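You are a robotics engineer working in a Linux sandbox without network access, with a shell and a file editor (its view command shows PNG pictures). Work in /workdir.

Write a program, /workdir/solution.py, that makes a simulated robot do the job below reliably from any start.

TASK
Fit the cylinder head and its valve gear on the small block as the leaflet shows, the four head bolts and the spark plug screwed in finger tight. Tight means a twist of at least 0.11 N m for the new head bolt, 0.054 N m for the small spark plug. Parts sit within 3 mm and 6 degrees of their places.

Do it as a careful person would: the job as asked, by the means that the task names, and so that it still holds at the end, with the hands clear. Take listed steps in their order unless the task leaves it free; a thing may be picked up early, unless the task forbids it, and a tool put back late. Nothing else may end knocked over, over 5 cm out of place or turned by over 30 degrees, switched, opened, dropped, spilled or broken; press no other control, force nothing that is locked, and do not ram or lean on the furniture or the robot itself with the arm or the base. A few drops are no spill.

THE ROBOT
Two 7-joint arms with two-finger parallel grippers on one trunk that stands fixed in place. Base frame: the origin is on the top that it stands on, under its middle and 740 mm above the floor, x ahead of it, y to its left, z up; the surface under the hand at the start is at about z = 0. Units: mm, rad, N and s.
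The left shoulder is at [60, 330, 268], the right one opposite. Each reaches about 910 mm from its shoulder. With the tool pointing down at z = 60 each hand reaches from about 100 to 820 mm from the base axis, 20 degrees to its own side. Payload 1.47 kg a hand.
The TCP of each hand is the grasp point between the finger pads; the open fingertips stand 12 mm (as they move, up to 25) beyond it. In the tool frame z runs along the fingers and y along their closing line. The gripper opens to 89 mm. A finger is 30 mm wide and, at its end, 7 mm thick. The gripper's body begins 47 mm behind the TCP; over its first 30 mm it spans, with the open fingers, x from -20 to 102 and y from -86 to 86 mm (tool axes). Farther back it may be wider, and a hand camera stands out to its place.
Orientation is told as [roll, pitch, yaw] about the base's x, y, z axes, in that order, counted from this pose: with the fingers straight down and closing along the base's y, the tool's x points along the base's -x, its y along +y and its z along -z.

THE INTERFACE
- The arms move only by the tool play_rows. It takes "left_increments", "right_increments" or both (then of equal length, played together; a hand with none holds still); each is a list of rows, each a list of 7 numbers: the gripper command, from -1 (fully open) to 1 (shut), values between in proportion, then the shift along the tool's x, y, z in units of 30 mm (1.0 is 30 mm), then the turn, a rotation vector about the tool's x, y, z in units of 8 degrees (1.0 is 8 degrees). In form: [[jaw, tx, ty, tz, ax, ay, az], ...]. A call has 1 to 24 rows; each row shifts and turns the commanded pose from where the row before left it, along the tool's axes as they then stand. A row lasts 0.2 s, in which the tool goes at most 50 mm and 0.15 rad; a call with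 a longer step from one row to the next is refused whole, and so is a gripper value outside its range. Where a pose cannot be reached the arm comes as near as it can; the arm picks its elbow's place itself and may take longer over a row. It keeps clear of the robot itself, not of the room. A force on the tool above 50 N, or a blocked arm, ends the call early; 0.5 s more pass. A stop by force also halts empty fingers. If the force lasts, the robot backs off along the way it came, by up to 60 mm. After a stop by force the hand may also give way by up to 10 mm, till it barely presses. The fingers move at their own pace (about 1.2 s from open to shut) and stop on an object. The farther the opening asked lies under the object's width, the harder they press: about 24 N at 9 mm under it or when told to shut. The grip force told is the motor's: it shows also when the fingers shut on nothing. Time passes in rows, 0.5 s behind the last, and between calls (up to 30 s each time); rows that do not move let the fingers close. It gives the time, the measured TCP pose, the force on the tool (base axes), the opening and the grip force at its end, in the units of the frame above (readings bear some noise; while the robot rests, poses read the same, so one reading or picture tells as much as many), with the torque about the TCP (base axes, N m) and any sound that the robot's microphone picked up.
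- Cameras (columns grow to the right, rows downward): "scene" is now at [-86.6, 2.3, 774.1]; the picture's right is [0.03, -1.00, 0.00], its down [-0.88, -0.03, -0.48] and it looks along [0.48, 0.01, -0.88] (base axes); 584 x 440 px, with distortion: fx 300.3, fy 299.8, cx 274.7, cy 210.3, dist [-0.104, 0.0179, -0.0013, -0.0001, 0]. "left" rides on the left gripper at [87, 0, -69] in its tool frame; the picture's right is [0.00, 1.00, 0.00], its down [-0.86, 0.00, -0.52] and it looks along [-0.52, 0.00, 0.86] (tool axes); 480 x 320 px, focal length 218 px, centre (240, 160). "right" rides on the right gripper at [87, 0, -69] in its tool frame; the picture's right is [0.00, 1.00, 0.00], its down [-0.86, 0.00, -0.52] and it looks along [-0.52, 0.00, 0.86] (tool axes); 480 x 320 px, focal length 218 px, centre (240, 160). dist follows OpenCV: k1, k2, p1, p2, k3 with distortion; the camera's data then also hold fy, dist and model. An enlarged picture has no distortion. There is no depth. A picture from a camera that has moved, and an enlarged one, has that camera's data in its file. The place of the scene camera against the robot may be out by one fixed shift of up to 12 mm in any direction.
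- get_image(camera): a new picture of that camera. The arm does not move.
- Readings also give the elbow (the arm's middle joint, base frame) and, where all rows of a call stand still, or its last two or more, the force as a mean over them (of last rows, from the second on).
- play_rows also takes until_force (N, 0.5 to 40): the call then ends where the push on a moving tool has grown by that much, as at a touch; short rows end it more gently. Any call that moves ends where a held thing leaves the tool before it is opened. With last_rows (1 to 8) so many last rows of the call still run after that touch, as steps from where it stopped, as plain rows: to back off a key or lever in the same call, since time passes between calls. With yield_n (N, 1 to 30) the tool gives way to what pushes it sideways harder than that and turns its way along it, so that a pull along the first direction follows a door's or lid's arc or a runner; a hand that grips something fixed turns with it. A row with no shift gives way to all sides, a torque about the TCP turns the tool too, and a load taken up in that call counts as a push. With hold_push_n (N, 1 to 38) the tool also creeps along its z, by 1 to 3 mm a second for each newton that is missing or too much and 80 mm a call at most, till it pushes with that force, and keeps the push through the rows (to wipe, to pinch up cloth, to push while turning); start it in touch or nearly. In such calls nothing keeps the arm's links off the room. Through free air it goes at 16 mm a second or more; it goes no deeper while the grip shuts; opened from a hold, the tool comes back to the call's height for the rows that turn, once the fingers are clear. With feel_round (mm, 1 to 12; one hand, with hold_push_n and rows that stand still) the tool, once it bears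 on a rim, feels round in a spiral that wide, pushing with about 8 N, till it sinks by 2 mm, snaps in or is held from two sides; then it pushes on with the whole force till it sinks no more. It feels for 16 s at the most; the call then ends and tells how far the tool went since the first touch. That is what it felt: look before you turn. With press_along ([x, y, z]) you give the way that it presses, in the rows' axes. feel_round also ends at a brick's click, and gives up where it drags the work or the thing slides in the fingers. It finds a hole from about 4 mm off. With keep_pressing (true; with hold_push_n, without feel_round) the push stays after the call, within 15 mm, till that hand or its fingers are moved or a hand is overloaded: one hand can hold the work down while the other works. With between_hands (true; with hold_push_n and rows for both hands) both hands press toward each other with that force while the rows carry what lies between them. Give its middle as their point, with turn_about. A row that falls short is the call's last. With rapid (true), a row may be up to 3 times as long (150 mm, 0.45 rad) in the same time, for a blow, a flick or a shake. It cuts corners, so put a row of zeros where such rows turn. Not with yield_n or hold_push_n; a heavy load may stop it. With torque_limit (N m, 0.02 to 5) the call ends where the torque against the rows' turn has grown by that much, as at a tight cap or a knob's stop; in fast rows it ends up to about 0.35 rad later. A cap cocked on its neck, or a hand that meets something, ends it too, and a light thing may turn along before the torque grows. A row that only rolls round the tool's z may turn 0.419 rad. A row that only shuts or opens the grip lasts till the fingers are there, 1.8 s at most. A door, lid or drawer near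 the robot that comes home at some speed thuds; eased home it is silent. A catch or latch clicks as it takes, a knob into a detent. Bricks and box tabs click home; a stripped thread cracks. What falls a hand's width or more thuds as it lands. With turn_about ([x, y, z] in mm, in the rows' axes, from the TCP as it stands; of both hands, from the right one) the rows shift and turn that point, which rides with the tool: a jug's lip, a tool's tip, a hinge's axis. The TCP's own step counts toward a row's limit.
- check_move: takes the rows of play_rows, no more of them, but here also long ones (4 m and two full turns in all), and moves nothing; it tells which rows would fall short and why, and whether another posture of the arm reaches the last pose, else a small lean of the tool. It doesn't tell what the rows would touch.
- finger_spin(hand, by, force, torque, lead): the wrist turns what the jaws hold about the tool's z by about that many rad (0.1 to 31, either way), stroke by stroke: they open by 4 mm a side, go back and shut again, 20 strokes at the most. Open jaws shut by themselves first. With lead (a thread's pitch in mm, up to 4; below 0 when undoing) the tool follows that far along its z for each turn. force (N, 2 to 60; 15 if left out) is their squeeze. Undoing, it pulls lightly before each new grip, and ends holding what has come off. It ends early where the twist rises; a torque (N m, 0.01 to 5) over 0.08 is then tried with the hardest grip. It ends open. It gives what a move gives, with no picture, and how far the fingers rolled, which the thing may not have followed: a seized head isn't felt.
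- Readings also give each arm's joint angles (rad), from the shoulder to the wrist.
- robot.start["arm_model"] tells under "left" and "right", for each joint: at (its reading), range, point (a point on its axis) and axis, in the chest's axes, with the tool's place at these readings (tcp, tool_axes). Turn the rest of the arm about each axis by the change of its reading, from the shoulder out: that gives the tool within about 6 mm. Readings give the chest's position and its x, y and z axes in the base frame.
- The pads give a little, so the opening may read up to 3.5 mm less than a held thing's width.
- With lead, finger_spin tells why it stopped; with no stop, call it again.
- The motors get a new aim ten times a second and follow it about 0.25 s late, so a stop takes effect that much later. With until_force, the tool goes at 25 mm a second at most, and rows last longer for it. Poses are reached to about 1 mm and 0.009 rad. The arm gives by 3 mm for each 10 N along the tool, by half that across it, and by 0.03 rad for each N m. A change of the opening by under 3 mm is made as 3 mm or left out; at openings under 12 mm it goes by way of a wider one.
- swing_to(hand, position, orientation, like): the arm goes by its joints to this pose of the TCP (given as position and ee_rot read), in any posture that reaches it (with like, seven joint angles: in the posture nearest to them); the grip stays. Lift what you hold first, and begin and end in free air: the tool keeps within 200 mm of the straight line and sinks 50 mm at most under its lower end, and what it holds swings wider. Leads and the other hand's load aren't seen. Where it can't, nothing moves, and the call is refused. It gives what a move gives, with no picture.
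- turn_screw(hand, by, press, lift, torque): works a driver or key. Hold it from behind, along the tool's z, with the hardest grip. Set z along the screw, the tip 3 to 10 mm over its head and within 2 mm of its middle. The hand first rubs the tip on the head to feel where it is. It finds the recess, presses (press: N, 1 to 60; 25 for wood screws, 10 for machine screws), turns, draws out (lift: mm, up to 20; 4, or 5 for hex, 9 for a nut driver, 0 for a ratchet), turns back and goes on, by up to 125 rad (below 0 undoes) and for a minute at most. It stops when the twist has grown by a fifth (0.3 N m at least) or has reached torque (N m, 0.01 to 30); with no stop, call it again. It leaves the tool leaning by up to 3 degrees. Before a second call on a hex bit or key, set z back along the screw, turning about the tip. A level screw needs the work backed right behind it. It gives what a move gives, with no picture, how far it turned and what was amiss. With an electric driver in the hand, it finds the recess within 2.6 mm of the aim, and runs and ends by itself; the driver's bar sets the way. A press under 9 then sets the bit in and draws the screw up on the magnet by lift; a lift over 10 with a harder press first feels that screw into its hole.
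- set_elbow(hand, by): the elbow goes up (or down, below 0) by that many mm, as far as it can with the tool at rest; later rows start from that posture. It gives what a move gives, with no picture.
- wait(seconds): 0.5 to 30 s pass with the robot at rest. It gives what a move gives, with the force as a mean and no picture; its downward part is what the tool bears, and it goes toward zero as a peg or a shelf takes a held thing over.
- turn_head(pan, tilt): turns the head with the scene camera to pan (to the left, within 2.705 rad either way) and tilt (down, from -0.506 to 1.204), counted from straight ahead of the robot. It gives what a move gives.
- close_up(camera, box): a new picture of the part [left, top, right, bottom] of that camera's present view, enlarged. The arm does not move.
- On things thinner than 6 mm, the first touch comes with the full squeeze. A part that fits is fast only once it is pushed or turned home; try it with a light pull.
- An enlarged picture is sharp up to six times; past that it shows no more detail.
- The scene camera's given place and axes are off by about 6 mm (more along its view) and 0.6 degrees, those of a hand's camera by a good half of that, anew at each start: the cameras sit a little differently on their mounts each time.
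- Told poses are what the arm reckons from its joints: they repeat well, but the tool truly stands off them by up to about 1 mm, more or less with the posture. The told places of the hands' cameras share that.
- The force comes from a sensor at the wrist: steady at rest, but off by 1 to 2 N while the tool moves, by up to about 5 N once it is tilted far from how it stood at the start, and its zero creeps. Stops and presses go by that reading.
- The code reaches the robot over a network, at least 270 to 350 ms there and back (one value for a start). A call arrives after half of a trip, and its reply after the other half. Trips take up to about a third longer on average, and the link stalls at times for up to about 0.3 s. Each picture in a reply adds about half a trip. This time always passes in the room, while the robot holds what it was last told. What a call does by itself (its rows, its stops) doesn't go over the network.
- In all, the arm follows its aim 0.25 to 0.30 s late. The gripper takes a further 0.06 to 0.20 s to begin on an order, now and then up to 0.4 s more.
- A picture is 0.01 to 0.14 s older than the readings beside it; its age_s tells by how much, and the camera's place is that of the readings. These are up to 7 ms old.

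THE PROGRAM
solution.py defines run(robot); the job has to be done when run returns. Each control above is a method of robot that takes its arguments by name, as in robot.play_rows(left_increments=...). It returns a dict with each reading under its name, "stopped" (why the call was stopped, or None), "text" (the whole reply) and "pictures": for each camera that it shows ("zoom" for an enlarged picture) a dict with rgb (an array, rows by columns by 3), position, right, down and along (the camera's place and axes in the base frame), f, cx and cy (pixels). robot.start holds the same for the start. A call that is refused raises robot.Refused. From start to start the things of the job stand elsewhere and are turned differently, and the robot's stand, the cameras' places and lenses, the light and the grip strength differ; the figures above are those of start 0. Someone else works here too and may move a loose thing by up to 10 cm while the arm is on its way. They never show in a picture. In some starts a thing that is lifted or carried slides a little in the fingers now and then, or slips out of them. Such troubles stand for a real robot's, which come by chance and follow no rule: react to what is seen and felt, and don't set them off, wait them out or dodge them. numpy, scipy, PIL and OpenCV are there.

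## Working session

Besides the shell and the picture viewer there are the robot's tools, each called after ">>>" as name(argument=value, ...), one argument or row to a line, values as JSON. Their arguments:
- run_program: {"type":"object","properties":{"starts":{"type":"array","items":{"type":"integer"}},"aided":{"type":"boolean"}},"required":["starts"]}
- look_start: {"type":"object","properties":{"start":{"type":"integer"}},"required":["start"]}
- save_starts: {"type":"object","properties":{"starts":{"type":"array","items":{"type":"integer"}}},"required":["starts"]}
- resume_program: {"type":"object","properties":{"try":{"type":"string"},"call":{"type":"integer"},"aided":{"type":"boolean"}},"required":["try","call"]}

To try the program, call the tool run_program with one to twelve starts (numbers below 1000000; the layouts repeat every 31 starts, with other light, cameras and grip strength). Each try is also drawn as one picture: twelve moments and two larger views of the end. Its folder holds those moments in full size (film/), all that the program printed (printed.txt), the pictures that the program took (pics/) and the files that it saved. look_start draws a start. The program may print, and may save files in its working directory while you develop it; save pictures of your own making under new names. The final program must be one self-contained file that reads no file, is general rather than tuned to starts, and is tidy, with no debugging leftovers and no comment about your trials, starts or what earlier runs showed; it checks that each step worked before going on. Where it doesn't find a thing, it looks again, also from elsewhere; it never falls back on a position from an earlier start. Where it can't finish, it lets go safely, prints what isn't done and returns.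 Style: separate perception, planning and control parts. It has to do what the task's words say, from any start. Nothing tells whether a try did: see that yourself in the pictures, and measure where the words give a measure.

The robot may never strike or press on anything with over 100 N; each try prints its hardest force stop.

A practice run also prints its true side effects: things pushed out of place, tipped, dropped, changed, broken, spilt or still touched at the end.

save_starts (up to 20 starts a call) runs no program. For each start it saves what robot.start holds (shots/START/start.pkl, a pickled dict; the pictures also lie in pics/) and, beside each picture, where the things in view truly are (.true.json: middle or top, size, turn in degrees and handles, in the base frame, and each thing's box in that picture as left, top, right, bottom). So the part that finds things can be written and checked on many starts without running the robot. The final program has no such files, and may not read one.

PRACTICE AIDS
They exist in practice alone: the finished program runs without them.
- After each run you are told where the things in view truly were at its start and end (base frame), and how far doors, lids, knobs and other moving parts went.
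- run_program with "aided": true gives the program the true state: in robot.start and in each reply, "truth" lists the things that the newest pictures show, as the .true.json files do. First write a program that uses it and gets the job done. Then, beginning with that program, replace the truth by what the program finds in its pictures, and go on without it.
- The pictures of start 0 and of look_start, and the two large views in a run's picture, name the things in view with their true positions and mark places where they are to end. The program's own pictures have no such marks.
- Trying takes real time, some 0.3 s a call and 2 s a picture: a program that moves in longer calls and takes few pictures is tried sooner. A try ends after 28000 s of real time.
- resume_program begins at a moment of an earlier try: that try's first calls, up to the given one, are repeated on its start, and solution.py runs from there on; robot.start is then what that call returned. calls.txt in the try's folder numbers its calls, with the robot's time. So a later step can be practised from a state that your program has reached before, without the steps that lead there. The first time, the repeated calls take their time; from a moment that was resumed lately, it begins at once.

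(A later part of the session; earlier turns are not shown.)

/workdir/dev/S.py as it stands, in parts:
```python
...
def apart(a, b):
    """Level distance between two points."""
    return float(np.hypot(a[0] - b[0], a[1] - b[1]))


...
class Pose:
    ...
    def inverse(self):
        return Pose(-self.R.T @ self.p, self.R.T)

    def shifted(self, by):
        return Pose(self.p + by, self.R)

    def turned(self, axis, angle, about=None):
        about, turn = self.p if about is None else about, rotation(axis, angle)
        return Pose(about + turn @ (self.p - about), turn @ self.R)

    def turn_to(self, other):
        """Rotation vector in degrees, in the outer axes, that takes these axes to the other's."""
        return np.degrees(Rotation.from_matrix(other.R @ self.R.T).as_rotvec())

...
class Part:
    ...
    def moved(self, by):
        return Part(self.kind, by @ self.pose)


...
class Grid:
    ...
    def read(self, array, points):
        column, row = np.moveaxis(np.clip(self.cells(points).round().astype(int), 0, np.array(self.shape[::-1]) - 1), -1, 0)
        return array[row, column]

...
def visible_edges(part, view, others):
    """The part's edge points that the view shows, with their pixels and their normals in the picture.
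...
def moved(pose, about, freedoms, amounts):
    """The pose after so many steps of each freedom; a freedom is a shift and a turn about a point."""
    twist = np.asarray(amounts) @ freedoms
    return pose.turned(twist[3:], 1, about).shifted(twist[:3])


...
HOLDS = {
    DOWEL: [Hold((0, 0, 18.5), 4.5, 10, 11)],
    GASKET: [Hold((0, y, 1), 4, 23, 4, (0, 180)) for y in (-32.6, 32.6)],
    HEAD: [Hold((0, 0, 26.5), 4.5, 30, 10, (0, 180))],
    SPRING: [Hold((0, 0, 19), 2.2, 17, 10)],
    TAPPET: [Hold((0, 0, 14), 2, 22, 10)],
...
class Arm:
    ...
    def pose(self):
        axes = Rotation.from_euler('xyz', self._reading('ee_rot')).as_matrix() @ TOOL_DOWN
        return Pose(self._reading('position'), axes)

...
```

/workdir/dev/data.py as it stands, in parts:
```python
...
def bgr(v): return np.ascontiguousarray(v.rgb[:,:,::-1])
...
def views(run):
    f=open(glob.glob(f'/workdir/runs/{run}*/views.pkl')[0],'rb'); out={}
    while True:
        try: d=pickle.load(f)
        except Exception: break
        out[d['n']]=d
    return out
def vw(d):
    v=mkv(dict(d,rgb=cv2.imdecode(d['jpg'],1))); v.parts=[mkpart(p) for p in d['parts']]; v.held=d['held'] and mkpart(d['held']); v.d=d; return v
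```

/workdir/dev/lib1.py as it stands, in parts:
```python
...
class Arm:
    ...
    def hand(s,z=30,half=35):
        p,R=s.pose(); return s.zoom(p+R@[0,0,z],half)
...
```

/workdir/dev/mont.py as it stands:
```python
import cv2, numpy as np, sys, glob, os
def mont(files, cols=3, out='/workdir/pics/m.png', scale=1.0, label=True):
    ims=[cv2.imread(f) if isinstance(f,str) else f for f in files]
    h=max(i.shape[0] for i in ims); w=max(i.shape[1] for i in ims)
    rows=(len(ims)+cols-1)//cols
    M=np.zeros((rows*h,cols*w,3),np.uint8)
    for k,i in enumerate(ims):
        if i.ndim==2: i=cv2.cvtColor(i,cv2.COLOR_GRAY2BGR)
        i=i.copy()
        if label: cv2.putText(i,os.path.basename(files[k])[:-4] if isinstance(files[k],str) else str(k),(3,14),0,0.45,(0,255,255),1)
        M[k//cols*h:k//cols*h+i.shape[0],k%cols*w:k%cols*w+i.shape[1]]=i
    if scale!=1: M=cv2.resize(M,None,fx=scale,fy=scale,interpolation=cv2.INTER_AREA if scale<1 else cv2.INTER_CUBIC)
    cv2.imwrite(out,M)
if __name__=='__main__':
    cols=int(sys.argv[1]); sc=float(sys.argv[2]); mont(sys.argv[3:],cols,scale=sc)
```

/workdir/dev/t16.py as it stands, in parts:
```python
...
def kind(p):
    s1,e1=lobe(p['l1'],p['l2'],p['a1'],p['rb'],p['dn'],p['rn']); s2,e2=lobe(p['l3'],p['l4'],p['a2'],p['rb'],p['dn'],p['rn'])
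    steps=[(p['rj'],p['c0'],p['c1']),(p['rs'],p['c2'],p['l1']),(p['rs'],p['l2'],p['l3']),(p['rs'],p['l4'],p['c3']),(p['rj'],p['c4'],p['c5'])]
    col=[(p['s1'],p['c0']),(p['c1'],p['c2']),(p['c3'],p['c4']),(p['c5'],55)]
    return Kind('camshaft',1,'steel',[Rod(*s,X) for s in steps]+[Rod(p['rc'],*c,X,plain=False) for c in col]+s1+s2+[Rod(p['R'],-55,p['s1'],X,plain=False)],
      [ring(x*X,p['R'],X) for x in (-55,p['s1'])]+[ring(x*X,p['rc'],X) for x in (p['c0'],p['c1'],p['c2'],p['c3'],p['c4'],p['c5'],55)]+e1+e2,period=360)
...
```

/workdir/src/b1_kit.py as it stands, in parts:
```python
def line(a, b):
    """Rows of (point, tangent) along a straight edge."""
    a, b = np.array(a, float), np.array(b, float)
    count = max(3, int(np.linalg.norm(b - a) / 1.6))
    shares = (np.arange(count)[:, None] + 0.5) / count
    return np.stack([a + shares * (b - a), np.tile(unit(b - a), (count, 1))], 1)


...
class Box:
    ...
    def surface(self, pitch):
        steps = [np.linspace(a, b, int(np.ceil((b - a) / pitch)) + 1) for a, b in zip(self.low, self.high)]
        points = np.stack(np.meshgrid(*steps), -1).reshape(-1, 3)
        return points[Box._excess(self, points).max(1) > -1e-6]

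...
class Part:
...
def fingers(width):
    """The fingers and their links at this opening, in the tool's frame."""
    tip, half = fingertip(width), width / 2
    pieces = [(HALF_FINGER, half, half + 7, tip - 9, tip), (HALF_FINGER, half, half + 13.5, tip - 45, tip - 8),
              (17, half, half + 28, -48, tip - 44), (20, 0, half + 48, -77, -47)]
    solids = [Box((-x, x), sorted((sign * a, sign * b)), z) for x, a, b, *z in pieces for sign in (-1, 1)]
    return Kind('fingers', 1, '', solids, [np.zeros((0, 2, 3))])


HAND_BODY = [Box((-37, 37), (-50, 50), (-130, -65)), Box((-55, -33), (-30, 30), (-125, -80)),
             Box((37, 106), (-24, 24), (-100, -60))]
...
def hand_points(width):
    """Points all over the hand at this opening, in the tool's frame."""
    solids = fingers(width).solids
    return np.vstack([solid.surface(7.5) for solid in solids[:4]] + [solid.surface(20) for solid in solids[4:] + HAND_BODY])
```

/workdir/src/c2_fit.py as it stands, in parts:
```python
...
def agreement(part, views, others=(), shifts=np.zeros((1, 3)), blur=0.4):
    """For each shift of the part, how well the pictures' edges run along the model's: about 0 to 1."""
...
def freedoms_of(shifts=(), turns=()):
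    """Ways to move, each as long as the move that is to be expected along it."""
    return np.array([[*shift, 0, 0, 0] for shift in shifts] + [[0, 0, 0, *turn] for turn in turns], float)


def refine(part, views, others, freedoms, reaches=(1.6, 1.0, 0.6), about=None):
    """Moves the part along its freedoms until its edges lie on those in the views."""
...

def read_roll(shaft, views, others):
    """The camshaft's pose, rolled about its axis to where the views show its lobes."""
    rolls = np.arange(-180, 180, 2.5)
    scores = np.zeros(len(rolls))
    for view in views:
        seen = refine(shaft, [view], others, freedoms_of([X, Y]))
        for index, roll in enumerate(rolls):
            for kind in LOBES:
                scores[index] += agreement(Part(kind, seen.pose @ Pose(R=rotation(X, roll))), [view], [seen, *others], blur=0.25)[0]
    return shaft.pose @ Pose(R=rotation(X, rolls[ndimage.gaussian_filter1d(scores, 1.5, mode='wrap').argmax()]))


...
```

View /workdir/pics/m.png

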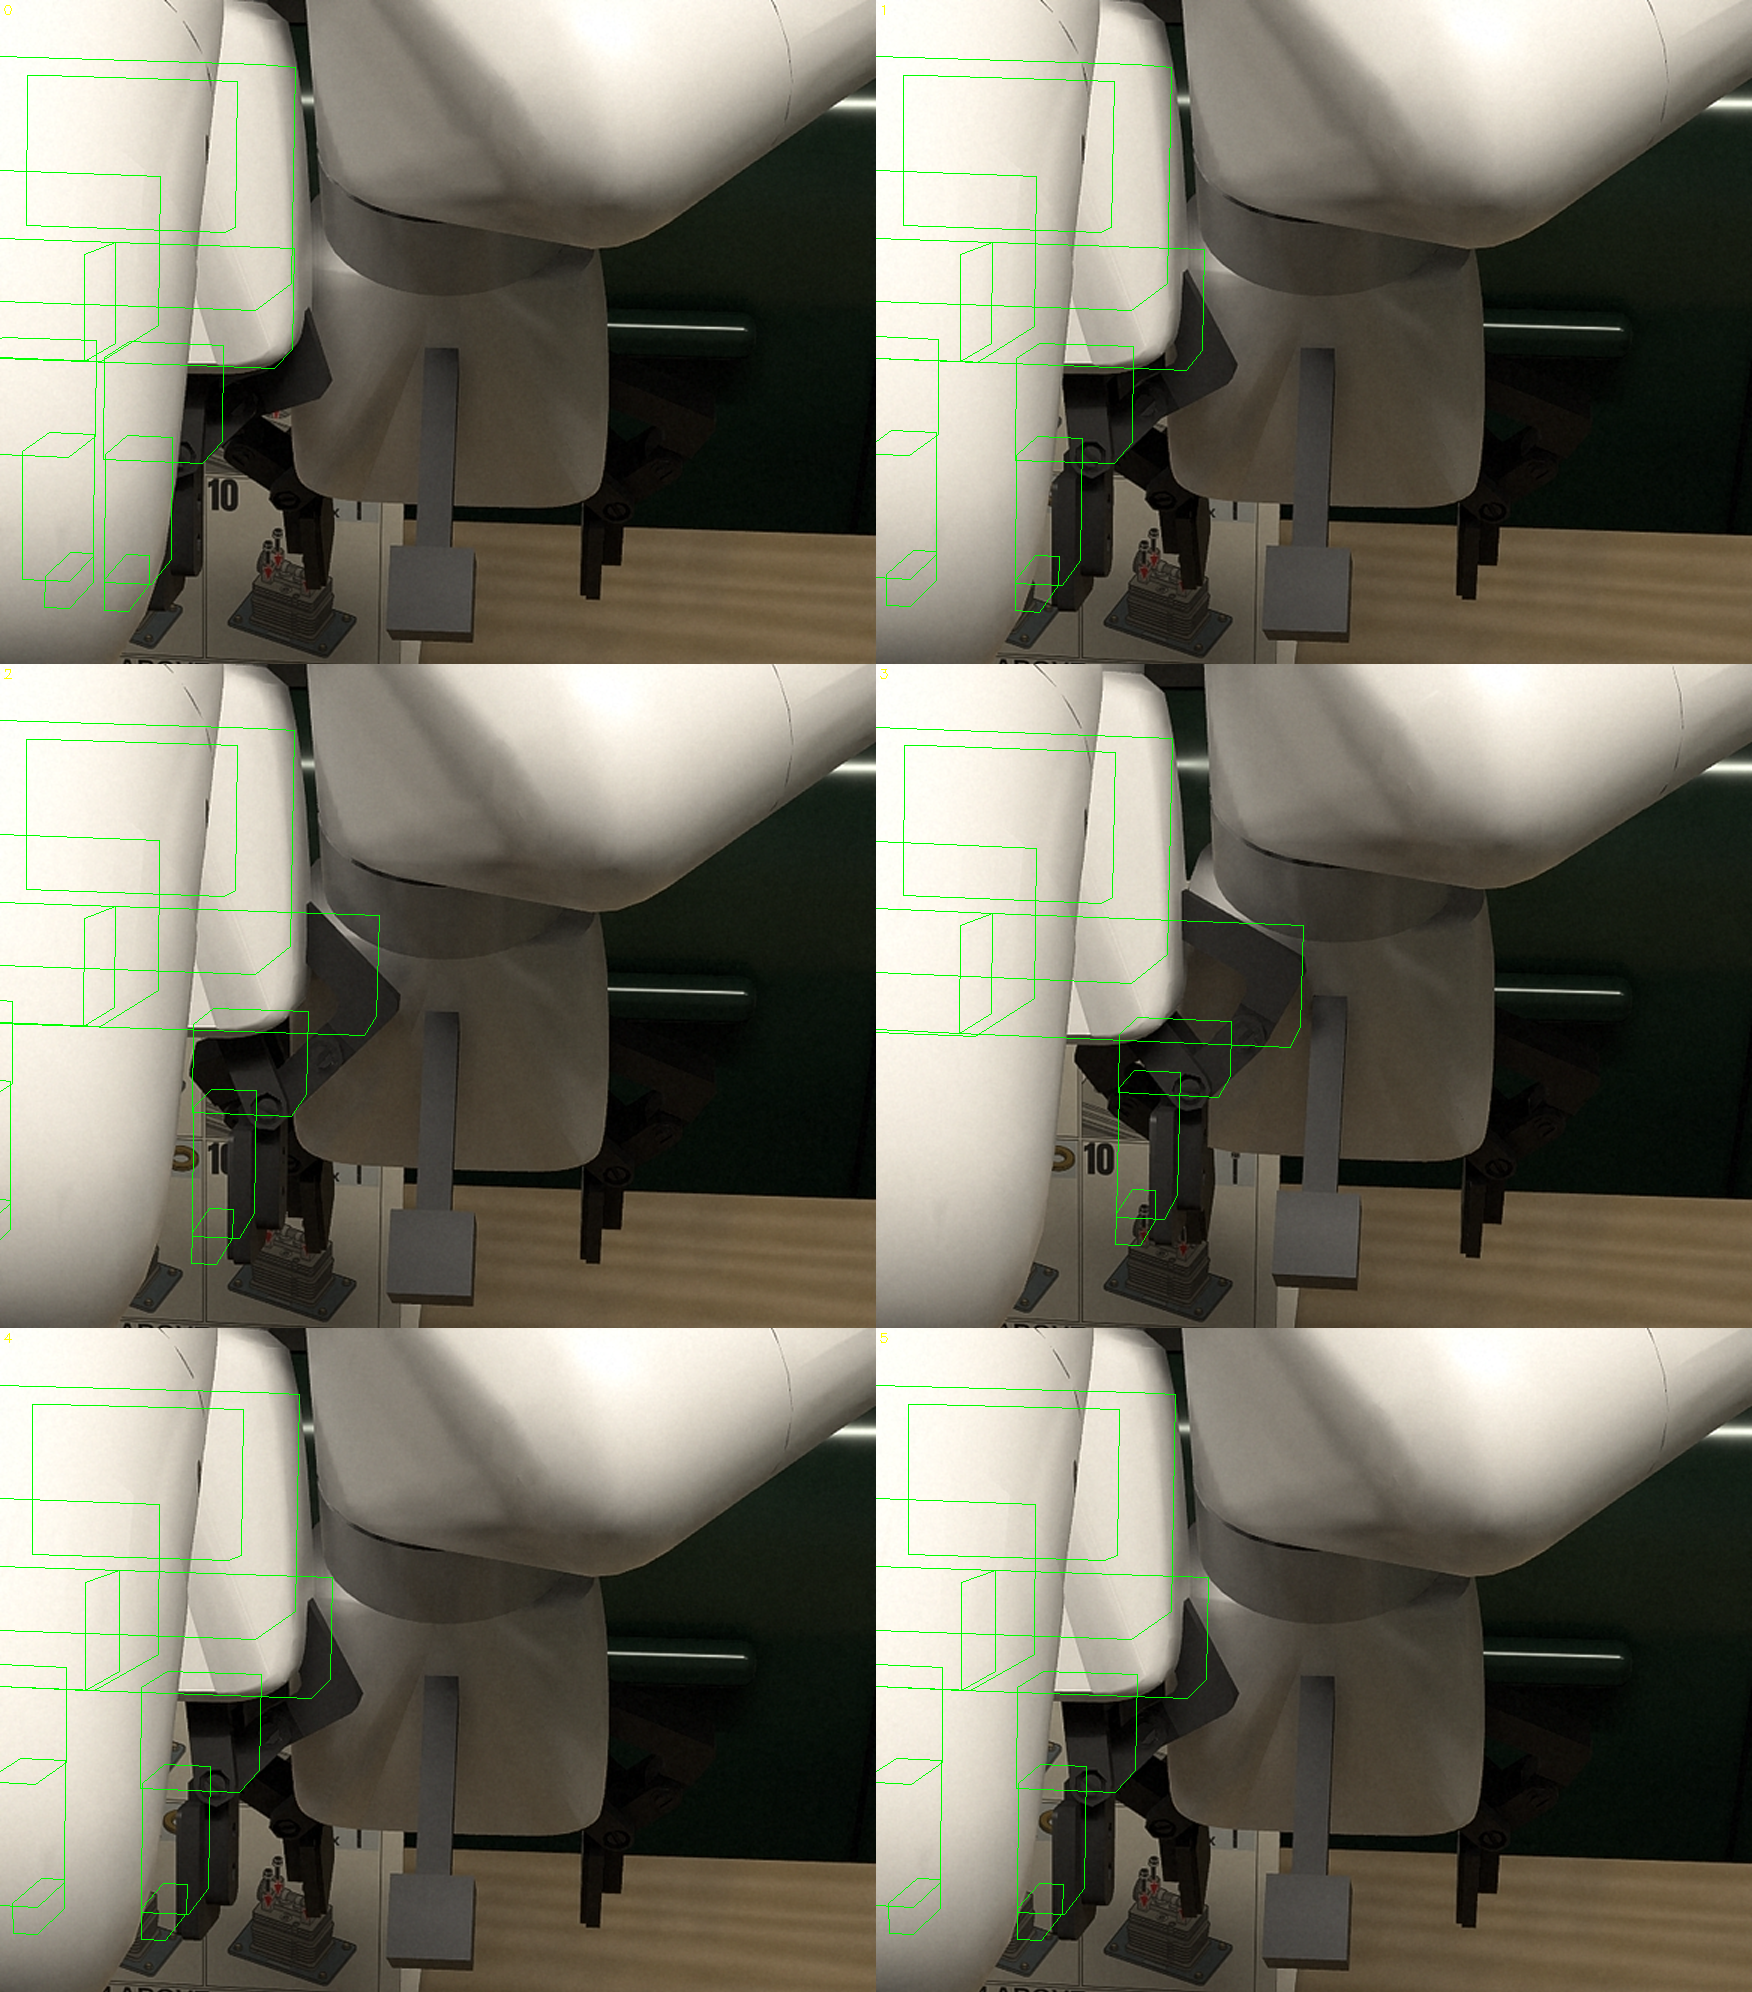

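```bash
cd /workdir; grep -v check_move runs/022_start6/log.txt | awk '/examined #[0-9]* head/{p=1} /examined #[0-9]* spring/{p=0} p' | cut -c1-150; grep -A6 'way camshaft' runs/022_start6/log.txt | head -8 | cut -c1-150; cat > dev/t24.py <<'E'
from data import *
V=views('022_start6'); ims=[]
for n in (86,87,88,132,133,134):
    v=vw(V[n]); im=bgr(v).copy(); p=v.held.moved(v.hand.pose)
    _,px,_,_=S.visible_edges(p,v,[])
    for q in px: cv2.circle(im,tuple(int(x) for x in np.round(q*8)),7,(0,255,0),-1,cv2.LINE_AA,3)
    ims.append(im); print([ (t['name'],t['centre'],t['tilt']) for t in v.d['truth'] if S.apart(t['centre'],p.middle)<20])
mont(ims,3,scale=1.2)
E
python3 dev/t24.py
```

```text
 205   285  233   examined #84 head [197.5 362.1  23. ] true[ 0.5 -0.1  0. ] t0
 207   285  234 way head left lean-24 hold0 tw-15 open42 g[ 1.  0. 51.] crowd0 seat tilt24
 210   290  235   confirmed #85 [197.5 362.1  23. ] true[ 0.5 -0.1  0. ] t0
 214   296  238   gripped #86 head [197.5 362.3  23. ] w30.8 F[ 1.8 -0.2  0.8] true[ 0.5  0.7 -0. ] t0
 216   298  240   lifted #87 head [196.8 362.   52.4] w30.8 F[ 1.5 -0.1 -8.1] true[ 1.2  0.  -0.4] t14
 218   304  244   entry #88 head [285.2 129.6 120.3] w30.8 F[ 0.1 -3.  -1.3] true[-0.2  0.4 -1.3] t5
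 220   308  253   lowered left=0.5 aside[ 0.6 -0.3]
 226   314  260   placed #90 head off[0.1 0.6 0. ] roll0.0 true[0.4 0.1 0. ] t0 ok
 357   506  460 way camshaft left lean0 hold0 tw-53 open18 g[-52.  -5.  36.] crowd0 seat tilt8
 360   518  461   confirmed #131 [342.1 473.1  26.3] true[-0.1 -0.1 -0.3] t5
 366   526  464   gripped #132 camshaft [342.  472.8  26.4] w6.1 F[ 0.  -0.8  0.2] true[-0.   0.2 -0.4] t5
 368   529  465   lifted #133 camshaft [342.4 473.4  68.5] w6.1 F[ 0.  -1.2 -2.5] true[-0.4  0.6 -1.5] t5
 370   533  467   entry #134 camshaft [285.7 133.3 146.6] w6.1 F[-0.5 -1.3 -1.9] true[ 0.3  1.7 -6.6] t3
 372   540  486   lowered left=4.5 aside[0.2 0.2]
 373   548  529    play_rows l ['hold_push_n', 'feel_round', 'press_along'] at[280. 183. 168.] STOP=stopped in row 10 (left hand): it sank and bears a
--
[('small cylinder head', [198.0, 363.0, 23.0], 0)]
[('small cylinder head', [198.0, 362.0, 52.0], 14)]
[('head gasket', [285.0, 130.0, 81.0], 0), ('small cylinder head', [285.0, 130.0, 119.0], 5)]
[('short camshaft', [342.0, 473.0, 26.0], 5)]
[('short camshaft', [342.0, 474.0, 67.0], 5)]
[('head gasket', [285.0, 131.0, 81.0], 0), ('small cylinder head', [286.0, 131.0, 105.0], 0), ('valve spring', [286.0, 145.0, 105.0], 0), ('bucket tappet', [286.0, 116.0, 110.0], 0), ('valve spring', [286.0, 117.0, 105.0], 0), ('bucket tappet', [286.0, 145.0, 110.0], 0), ('short camshaft', [286.0, 135.0, 140.0], 3)]
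```

View /workdir/pics/m.png

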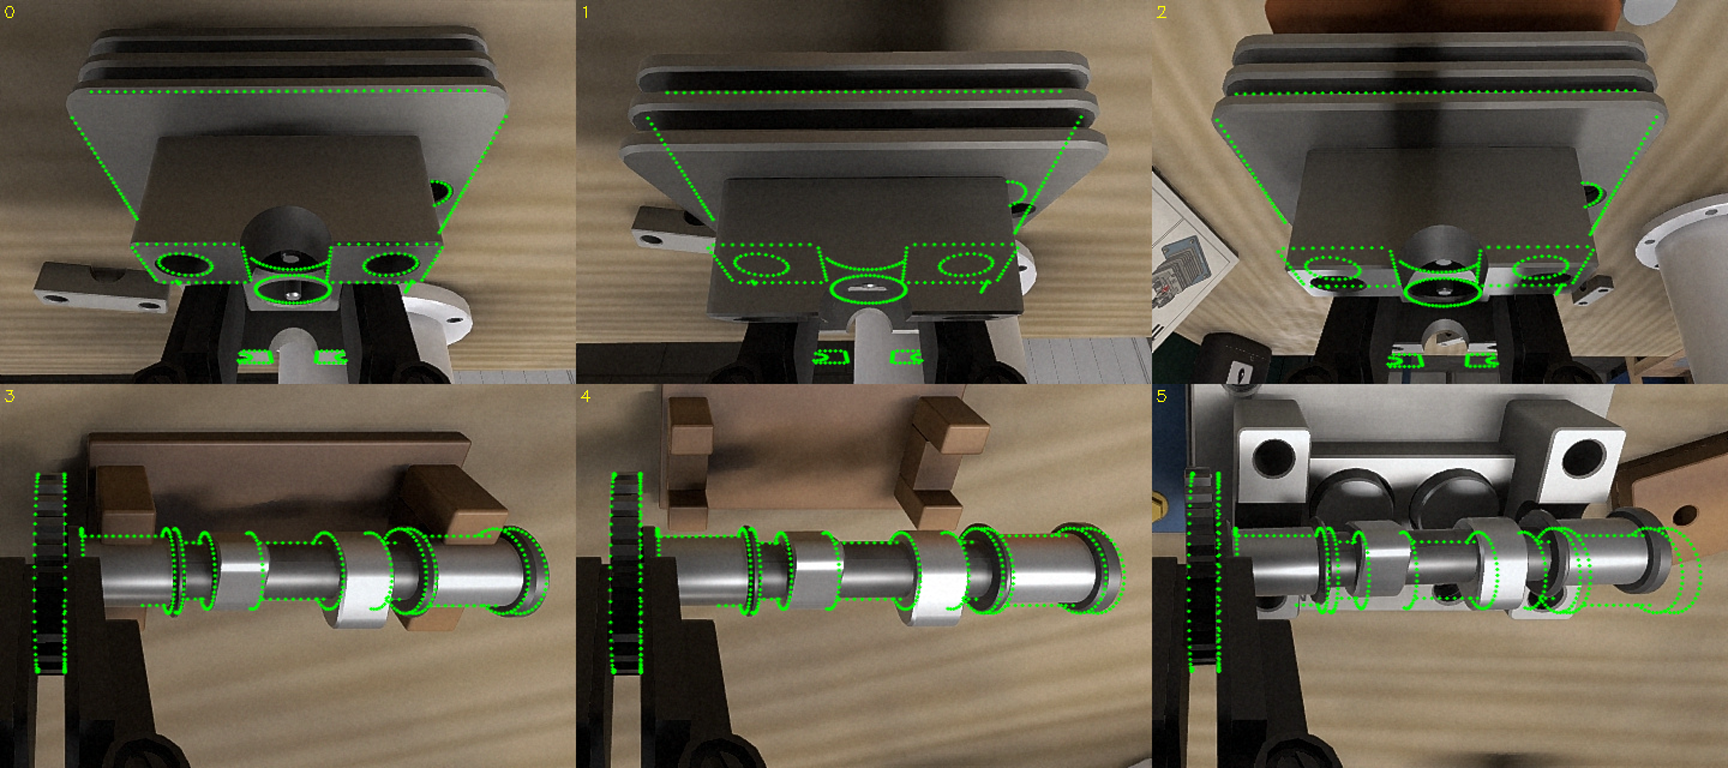

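```bash
cd /workdir; cp -r src old/src_022; python3 - <<'E'
import re
p='src/b1_kit.py'; s=open(p).read()
s=s.replace("""              (17, half, half + 28, -48, tip - 44), (20, 0, half + 48, -77, -47)]""","""              (17, half, half + 28, tip - 56, tip - 44), (17, half, half + 39, tip - 62, tip - 53),
              (20, 0, half + 48, -77, tip - 61)]""")
s=s.replace("""    return np.vstack([solid.surface(7.5) for solid in solids[:4]] + [solid.surface(20) for solid in solids[4:] + HAND_BODY])""","""    return np.vstack([solid.surface(pitch) for group, pitch in ((solids[:4], 7.5), (solids[4:], 12), (HAND_BODY, 20))
                      for solid in group])""")
open(p,'w').write(s)
p='src/c2_fit.py'; s=open(p).read()
s=s.replace('''def read_roll(''','''def follow_slide(part, views, pivot, closing):
    """A held part as the views show it. Between the pads it can sink, and swing about the closing line."""
    lever = np.linalg.norm(np.cross(part.corners - pivot, closing), axis=1).max()
    sinkings, results = np.outer(np.arange(-1, 12), -Z), []
    for swing in np.linspace(-24, 24, 2 * int(lever / 4 + 2) + 1):
        swung = part.pose.turned(closing, swing, pivot)
        scores = agreement(Part(part.kind, swung), views, (), sinkings, 0.8)
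        results.append((scores.max(), swung.shifted(sinkings[scores.argmax()])))
    slid = Part(part.kind, max(results, key=lambda result: result[0])[1])
    freedoms = freedoms_of([2 * Z, 0.7 * np.cross(Z, closing), 0.3 * closing], [100 / lever * closing])
    still, slid = (refine(start, views, (), freedoms, (1.0, 0.6), pivot) for start in (part, slid))
    return agreement(still, views)[0], agreement(slid, views)[0], still, slid


def read_roll(''')
open(p,'w').write(s)
E
cat > dev/t25.py <<'E'
from data import *
import collections
rng=np.random.default_rng(0)
def pivot(v):
    p=v.held; h=S.HOLDS[p.kind][0]; pt=p.pose(h.point)
    if p.kind is S.CAMSHAFT: pt=np.array([0,0,17.])
    if p.kind is S.GASKET: pt=np.array([0,0,22.])
    return v.hand.pose(pt)
def desc(a,b,piv):
    d=np.linalg.norm(a.corners-b.corners,axis=1).max(); m=b.pose@a.pose.inverse()
    return d,(m(piv)-piv),np.linalg.norm(a.pose.turn_to(b.pose))
t=time.time()
for s in sys.argv[1:]:
    V=views('022_start'+s); seen=collections.Counter()
    for n,d in V.items():
        if d['held'] and 'insert' in d['who']:
            v=vw(d); p=v.held.moved(v.hand.pose); piv=pivot(v); c=v.hand.pose.R[:,1]
            if seen[p.kind.name]>2: continue
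            seen[p.kind.name]+=1
            a,b,still,slid=S.follow_slide(p,[v],piv,c)
            d1=desc(p,still,piv); d2=desc(p,slid,piv)
            sw,sk=rng.uniform(-15,15),rng.uniform(0,6)
            q=S.Part(p.kind,p.pose.turned(c,sw,piv).shifted(sk*S.Z))
            a2,b2,st2,sl2=S.follow_slide(q,[v],piv+sk*S.Z,c); d3=desc(p,sl2,piv)
            print(f"{s} #{n} {p.kind.name:8s} nom{S.agreement(p,[v])[0]:.2f} still{a:.2f} d{d1[0]:.1f} | slid{b:.2f} d{d2[0]:.1f} z{d2[1][2]:.1f} r{d2[2]:.0f} || syn({sw:.0f},{sk:.1f}) still{a2:.2f} slid{b2:.2f} err{d3[0]:.1f} r{d3[2]:.0f}")
print(time.time()-t)
E
python3 dev/t25.py 5 6 1 9
```

```text
5 #64 dowel    nom0.27 still0.48 d2.0 | slid0.45 d6.4 z-6.4 r1 || syn(4,1.6) still0.54 slid0.46 err9.2 r28
5 #72 dowel    nom0.30 still0.47 d0.8 | slid0.49 d7.5 z-2.0 r22 || syn(-14,0.1) still0.16 slid0.53 err5.5 r11
5 #80 gasket   nom0.86 still0.89 d0.7 | slid0.89 d0.7 z0.4 r0 || syn(9,5.5) still0.34 slid0.89 err0.7 r0
5 #87 head     nom0.62 still0.75 d0.8 | slid0.77 d1.6 z0.8 r1 || syn(3,4.4) still0.09 slid0.78 err1.4 r1
5 #94 spring   nom0.50 still0.60 d3.0 | slid0.65 d3.4 z-0.8 r9 || syn(1,5.6) still0.12 slid0.68 err4.9 r8
5 #104 spring   nom0.38 still0.34 d0.5 | slid0.47 d5.8 z2.1 r12 || syn(9,0.0) still0.43 slid0.42 err5.8 r16
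5 #112 tappet   nom0.76 still0.77 d1.3 | slid0.77 d1.3 z1.1 r1 || syn(11,0.2) still0.77 slid0.77 err1.2 r1
5 #120 tappet   nom0.53 still0.54 d1.4 | slid0.50 d2.5 z0.5 r7 || syn(7,1.1) still0.34 slid0.57 err7.5 r19
5 #135 camshaft nom0.45 still0.54 d0.7 | slid0.57 d1.3 z-1.2 r0 || syn(11,3.2) still0.18 slid0.56 err1.2 r0
5 #156 camshaft nom0.55 still0.57 d0.5 | slid0.57 d0.5 z-0.1 r0 || syn(-6,2.5) still0.28 slid0.58 err0.4 r0
5 #170 cap      nom0.86 still0.93 d1.9 | slid0.93 d1.9 z-0.8 r0 || syn(-14,0.7) still0.45 slid0.91 err0.8 r1
5 #178 cap      nom0.87 still0.96 d1.1 | slid0.96 d1.1 z0.1 r0 || syn(5,3.9) still0.05 slid0.96 err1.1 r0
5 #186 washer   nom0.61 still0.74 d7.4 | slid0.58 d2.2 z-0.9 r8 || syn(3,2.3) still0.09 slid0.65 err5.0 r14
5 #194 washer   nom0.58 still0.70 d0.9 | slid0.70 d1.3 z-0.5 r1 || syn(15,5.9) still0.25 slid0.70 err1.3 r0
5 #202 washer   nom0.69 still0.71 d0.2 | slid0.75 d2.8 z-2.0 r2 || syn(6,3.9) still0.19 slid0.76 err1.6 r3
5 #218 bolt     nom0.62 still0.83 d6.7 | slid0.87 d5.4 z-1.8 r2 || syn(6,2.3) still0.82 slid0.75 err4.1 r3
5 #226 bolt     nom0.71 still0.79 d0.7 | slid0.82 d5.3 z-2.7 r4 || syn(-11,4.3) still0.57 slid0.80 err0.8 r0
5 #234 bolt     nom0.64 still0.66 d0.4 | slid0.70 d13.6 z0.2 r10 || syn(1,1.9) still0.65 slid0.72 err14.2 r9
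5 #350 plug     nom0.39 still0.42 d0.8 | slid0.47 d7.7 z1.9 r8 || syn(-0,5.3) still0.29 slid0.27 err8.6 r8
6 #65 dowel    nom0.79 still0.80 d1.1 | slid0.72 d11.7 z-8.4 r24 || syn(13,2.1) still0.38 slid0.80 err0.9 r0
6 #73 dowel    nom0.36 still0.59 d1.8 | slid0.72 d5.9 z-0.6 r17 || syn(2,1.9) still0.74 slid0.72 err5.5 r16
6 #81 gasket   nom0.77 still0.86 d1.0 | slid0.86 d1.0 z-0.4 r1 || syn(3,2.0) still0.34 slid0.85 err1.0 r1
6 #88 head     nom0.30 still0.31 d0.2 | slid0.53 d5.3 z-1.0 r4 || syn(-3,5.3) still0.22 slid0.52 err4.6 r4
6 #95 spring   nom0.53 still0.50 d0.7 | slid0.63 d4.0 z-2.2 r9 || syn(-8,3.7) still0.23 slid0.63 err4.7 r9
6 #103 spring   nom0.54 still0.60 d1.5 | slid0.60 d1.5 z-1.1 r1 || syn(-12,5.0) still0.22 slid0.62 err1.9 r1
6 #111 tappet   nom0.47 still0.75 d2.0 | slid0.76 d1.3 z1.1 r0 || syn(9,1.4) still0.76 slid0.76 err1.2 r0
6 #119 tappet   nom0.45 still0.64 d2.0 | slid0.75 d1.5 z1.5 r0 || syn(11,0.4) still0.55 slid0.75 err1.6 r0
6 #134 camshaft nom0.01 still0.02 d1.0 | slid0.46 d7.9 z-7.4 r1 || syn(-5,0.9) still0.05 slid0.45 err8.0 r2
6 #135 camshaft nom0.10 still0.09 d1.0 | slid0.41 d8.6 z-7.5 r3 || syn(-1,4.8) still0.01 slid0.42 err8.6 r4
6 #147 camshaft nom0.41 still0.50 d1.2 | slid0.61 d1.9 z-1.8 r0 || syn(-8,0.3) still0.34 slid0.60 err1.8 r1
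6 #182 cap      nom0.82 still0.90 d1.9 | slid0.94 d1.5 z-0.3 r1 || syn(-3,1.2) still0.94 slid0.94 err1.5 r1
6 #190 cap      nom0.66 still0.89 d2.7 | slid0.92 d6.1 z-2.5 r20 || syn(-12,3.5) still0.24 slid0.86 err3.4 r12
6 #198 washer   nom0.68 still0.73 d6.4 | slid0.74 d6.5 z-4.4 r0 || syn(-6,4.0) still0.23 slid0.74 err6.5 r0
6 #206 washer   nom0.76 still0.78 d0.5 | slid0.78 d0.8 z-0.6 r0 || syn(-9,5.7) still0.20 slid0.64 err2.6 r10
6 #314 washer   nom0.59 still0.68 d9.0 | slid0.77 d3.8 z-1.8 r2 || syn(-4,0.6) still0.69 slid0.80 err5.7 r1
1 #65 dowel    nom0.62 still0.89 d1.2 | slid0.90 d0.9 z0.1 r1 || syn(4,5.6) still0.44 slid0.90 err1.0 r1
1 #73 dowel    nom0.60 still0.81 d0.7 | slid0.57 d7.4 z-0.6 r22 || syn(-2,5.7) still0.37 slid0.58 err6.7 r19
1 #81 gasket   nom0.65 still0.79 d1.1 | slid0.79 d1.2 z0.1 r1 || syn(-0,2.6) still0.45 slid0.79 err1.2 r1
1 #89 head     nom0.73 still0.75 d1.2 | slid0.77 d1.0 z0.3 r0 || syn(4,6.0) still0.06 slid0.76 err1.1 r1
1 #96 spring   nom0.65 still0.65 d2.9 | slid0.63 d4.6 z-2.6 r9 || syn(13,2.8) still0.41 slid0.64 err4.8 r8
1 #104 spring   nom0.36 still0.33 d0.7 | slid0.42 d5.5 z-2.1 r13 || syn(8,3.0) still0.17 slid0.38 err5.2 r11
1 #112 tappet   nom0.66 still0.79 d1.2 | slid0.82 d1.8 z0.5 r5 || syn(1,4.7) still0.32 slid0.62 err7.7 r16
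1 #120 tappet   nom0.71 still0.72 d1.1 | slid0.73 d1.1 z0.6 r0 || syn(-3,4.4) still0.22 slid0.72 err1.0 r0
1 #135 camshaft nom0.52 still0.53 d0.5 | slid0.54 d1.1 z-0.7 r2 || syn(6,5.6) still0.09 slid0.53 err2.0 r3
1 #156 camshaft nom0.42 still0.49 d1.2 | slid0.52 d3.5 z-1.4 r5 || syn(-12,4.4) still0.18 slid0.53 err3.2 r4
1 #177 camshaft nom0.50 still0.55 d0.8 | slid0.57 d1.5 z-0.3 r2 || syn(13,5.8) still0.14 slid0.57 err1.9 r2
1 #212 cap      nom0.92 still0.95 d1.8 | slid0.95 d1.8 z-0.8 r0 || syn(-15,5.2) still0.30 slid0.95 err1.6 r1
1 #220 cap      nom0.91 still0.94 d0.9 | slid0.94 d0.9 z-0.4 r1 || syn(14,5.7) still-0.14 slid0.94 err0.9 r1
1 #228 washer   nom0.67 still0.69 d2.7 | slid0.68 d2.6 z-1.6 r1 || syn(-11,5.8) still0.15 slid0.70 err4.8 r2
1 #236 washer   nom0.62 still0.61 d1.1 | slid0.65 d2.9 z-0.6 r14 || syn(12,4.9) still0.21 slid0.64 err2.7 r14
1 #252 washer   nom0.43 still0.63 d1.5 | slid0.62 d1.5 z0.4 r7 || syn(-1,1.4) still0.61 slid0.63 err1.4 r7
9 #161 dowel    nom0.49 still0.64 d1.0 | slid0.66 d1.3 z-0.2 r1 || syn(9,5.5) still0.45 slid0.66 err1.2 r1
9 #170 dowel    nom0.46 still0.62 d1.3 | slid0.74 d1.8 z0.0 r5 || syn(-7,3.2) still0.58 slid0.74 err2.0 r5
9 #178 gasket   nom0.51 still0.63 d1.2 | slid0.54 d3.2 z-0.5 r2 || syn(-2,5.6) still0.31 slid0.65 err2.9 r2
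9 #186 head     nom0.58 still0.75 d1.2 | slid0.75 d1.2 z-0.1 r0 || syn(-14,4.4) still0.04 slid0.75 err1.1 r0
9 #193 spring   nom0.49 still0.64 d3.7 | slid0.54 d6.9 z-3.7 r15 || syn(3,0.2) still0.50 slid0.49 err6.2 r11
9 #205 spring   nom0.61 still0.61 d2.3 | slid0.64 d11.2 z-8.5 r17 || syn(7,0.1) still0.59 slid0.60 err12.1 r15
9 #206 spring   nom0.35 still0.46 d3.7 | slid0.59 d3.0 z0.3 r8 || syn(8,3.1) still0.27 slid0.58 err3.0 r8
12.85195803642273
```

```bash
cd /workdir; cat > dev/t26.py <<'E'
from data import *
ims=[]
for s,ns in (('5',(62,64,70,72,102,104,118,120,184,186,216,218,232,234,348,350)),('6',(71,73,93,95,312,314)),('9',(203,205))):
  V=views('022_start'+s)
  for n in ns:
    v=vw(V[n]); im=bgr(v).copy(); p=v.held.moved(v.hand.pose)
    im=(255*(im/255.)**0.7).astype(np.uint8)
    _,px,_,_=S.visible_edges(p,v,[])
    for q in px: cv2.circle(im,tuple(int(x) for x in np.round(q*8)),7,(0,255,0),-1,cv2.LINE_AA,3)
    ims.append(im[:,90:390])
mont(ims,6)
E
python3 dev/t26.py
```

```text
(no output)
```

View /workdir/pics/m.png

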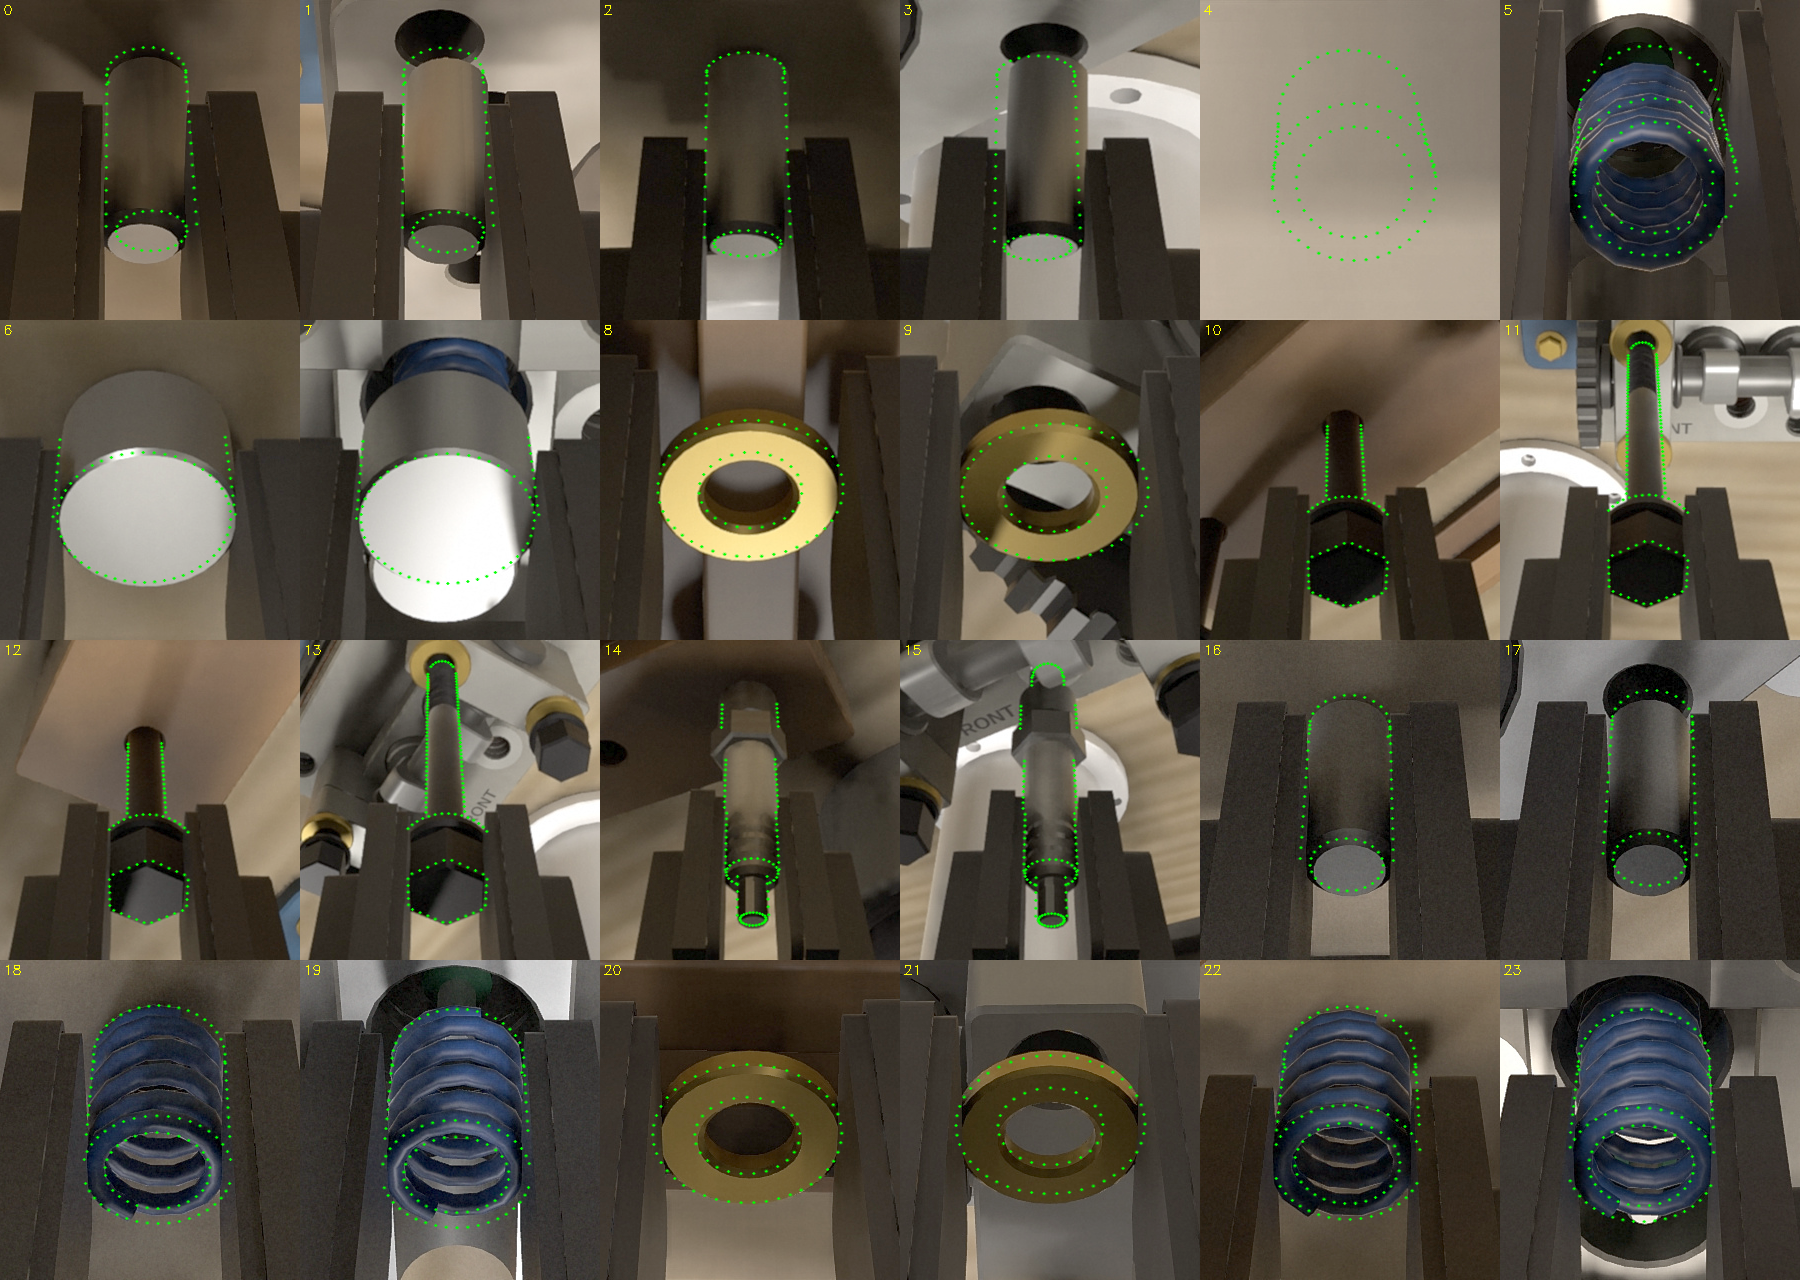

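```bash
cd /workdir; python3 - <<'E'
def sub(p,*pairs):
    s=open(p).read()
    for a,b in pairs:
        assert s.count(a)==1,(p,a,s.count(a))
        s=s.replace(a,b)
    open(p,'w').write(s)
s=open('src/c2_fit.py').read()
a=s.index('def follow_slide'); b=s.index('def read_roll(')
s=s[:a]+'''def follow_slide(part, views, pivot, closing):
    """A held part as the views show it. It may have sunk between the pads, and a wide one may have swung."""
    lever = np.linalg.norm(np.cross(part.corners - pivot, closing), axis=1).max()
    swings = np.linspace(-24, 24, 2 * int(lever / 4) + 5) if part.kind.period > 90 else [0]
    sinkings, results = np.outer(np.arange(-1, 12), -Z), []
    for swing in swings:
        swung = part.pose.turned(closing, swing, pivot)
        scores = agreement(Part(part.kind, swung), views, (), sinkings, 0.8)
        results.append((scores.max() - abs(swing) / 300, Part(part.kind, swung.shifted(sinkings[scores.argmax()]))))
    freedoms = freedoms_of([Z, 0.5 * np.cross(Z, closing), 0.3 * closing], [(len(swings) > 1) * 60 / lever * closing])
    still, slid = (refine(start, views, (), freedoms, (1.0, 0.6), pivot)
                   for start in (part, max(results, key=lambda result: result[0])[1]))
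    clearly = agreement(slid, views)[0] > max(0.3, agreement(still, views)[0] + 0.17)
    return slid if clearly and np.linalg.norm(slid.corners - part.corners, axis=1).max() > 2.5 else part


'''+s[b:]
open('src/c2_fit.py','w').write(s)
E
cat > dev/t25.py <<'E'
from data import *
import collections
rng=np.random.default_rng(0)
def pivot(v):
    p=v.held; h=S.HOLDS[p.kind][0]; pt=p.pose(h.point)
    if p.kind is S.CAMSHAFT: pt=np.array([0,0,17.])
    if p.kind is S.GASKET: pt=np.array([0,0,22.])
    return v.hand.pose(pt)
def desc(a,b,piv):
    d=np.linalg.norm(a.corners-b.corners,axis=1).max(); m=b.pose@a.pose.inverse()
    return d,(m(piv)-piv),np.linalg.norm(a.pose.turn_to(b.pose))
res=collections.defaultdict(list)
for s in sys.argv[1:]:
    V=views('022_start'+s)
    for n,d in V.items():
        if d['held'] and 'insert' in d['who']:
            v=vw(d); p=v.held.moved(v.hand.pose); piv=pivot(v); c=v.hand.pose.R[:,1]
            r=S.follow_slide(p,[v],piv,c)
            if r is not p: print('ALARM',s,n,p.kind.name,desc(p,r,piv)); continue
            sw,sk=rng.uniform(-15,15)*(p.kind.period>90),rng.uniform(3,7)
            q=S.Part(p.kind,p.pose.turned(c,sw,piv).shifted(sk*S.Z))
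            r=S.follow_slide(q,[v],piv+sk*S.Z,c)
            res[p.kind.name].append('-' if r is q else f'{desc(p,r,piv)[0]:.1f}')
for k in res: print(k,' '.join(res[k]))
E
python3 dev/t25.py 1 2 3 4 5 6 7 9
```

```text
ALARM 4 141 spring (np.float64(4.3741526822803145), array([-3.04,  1.87, -2.53]), np.float64(0.0))
ALARM 5 64 dowel (np.float64(6.350629398142921), array([ 0.27,  0.1 , -6.34]), np.float64(0.0))
ALARM 6 88 head (np.float64(5.288989134282721), array([-0.45,  0.03, -1.01]), np.float64(3.8580058755286886))
ALARM 6 134 camshaft (np.float64(7.982009783574893), array([ 0.21,  0.46, -7.47]), np.float64(1.1282301748590917))
ALARM 6 135 camshaft (np.float64(8.502675065271335), array([-0.27, -0.31, -7.42]), np.float64(2.5420040697982693))
dowel 0.9 0.8 - 1.4 0.7 - 0.5 1.1 4.8 0.5 1.2 1.0 1.3 0.9 -
gasket 1.2 1.1 1.3 1.0 0.7 1.0 0.6 1.9
head 1.2 1.7 0.7 2.8 1.4 - 1.1
spring 3.3 - 0.7 - - - - 1.4 - 2.4 - 2.1 - - 1.8 - - 1.9 - 2.3 3.3 3.2 - 5.1 2.7 3.8 2.1 - - 2.5 - 0.8 - 3.0 2.4 1.9 3.4 - - 2.9 3.6 - 4.9 1.6 - 4.8 - 2.4 3.2 1.8 -
tappet - 1.4 1.7 - 1.3 1.6 1.1
camshaft 0.5 3.7 1.0 0.7 1.3 0.6 2.2 1.0
cap 1.8 0.9 0.8 1.1 1.5 3.3
washer 1.6 1.3 0.5 2.3 0.5 0.7 2.0 6.0 6.1 0.4 1.0
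bolt 2.8 0.4 0.4 1.1
plug -
```

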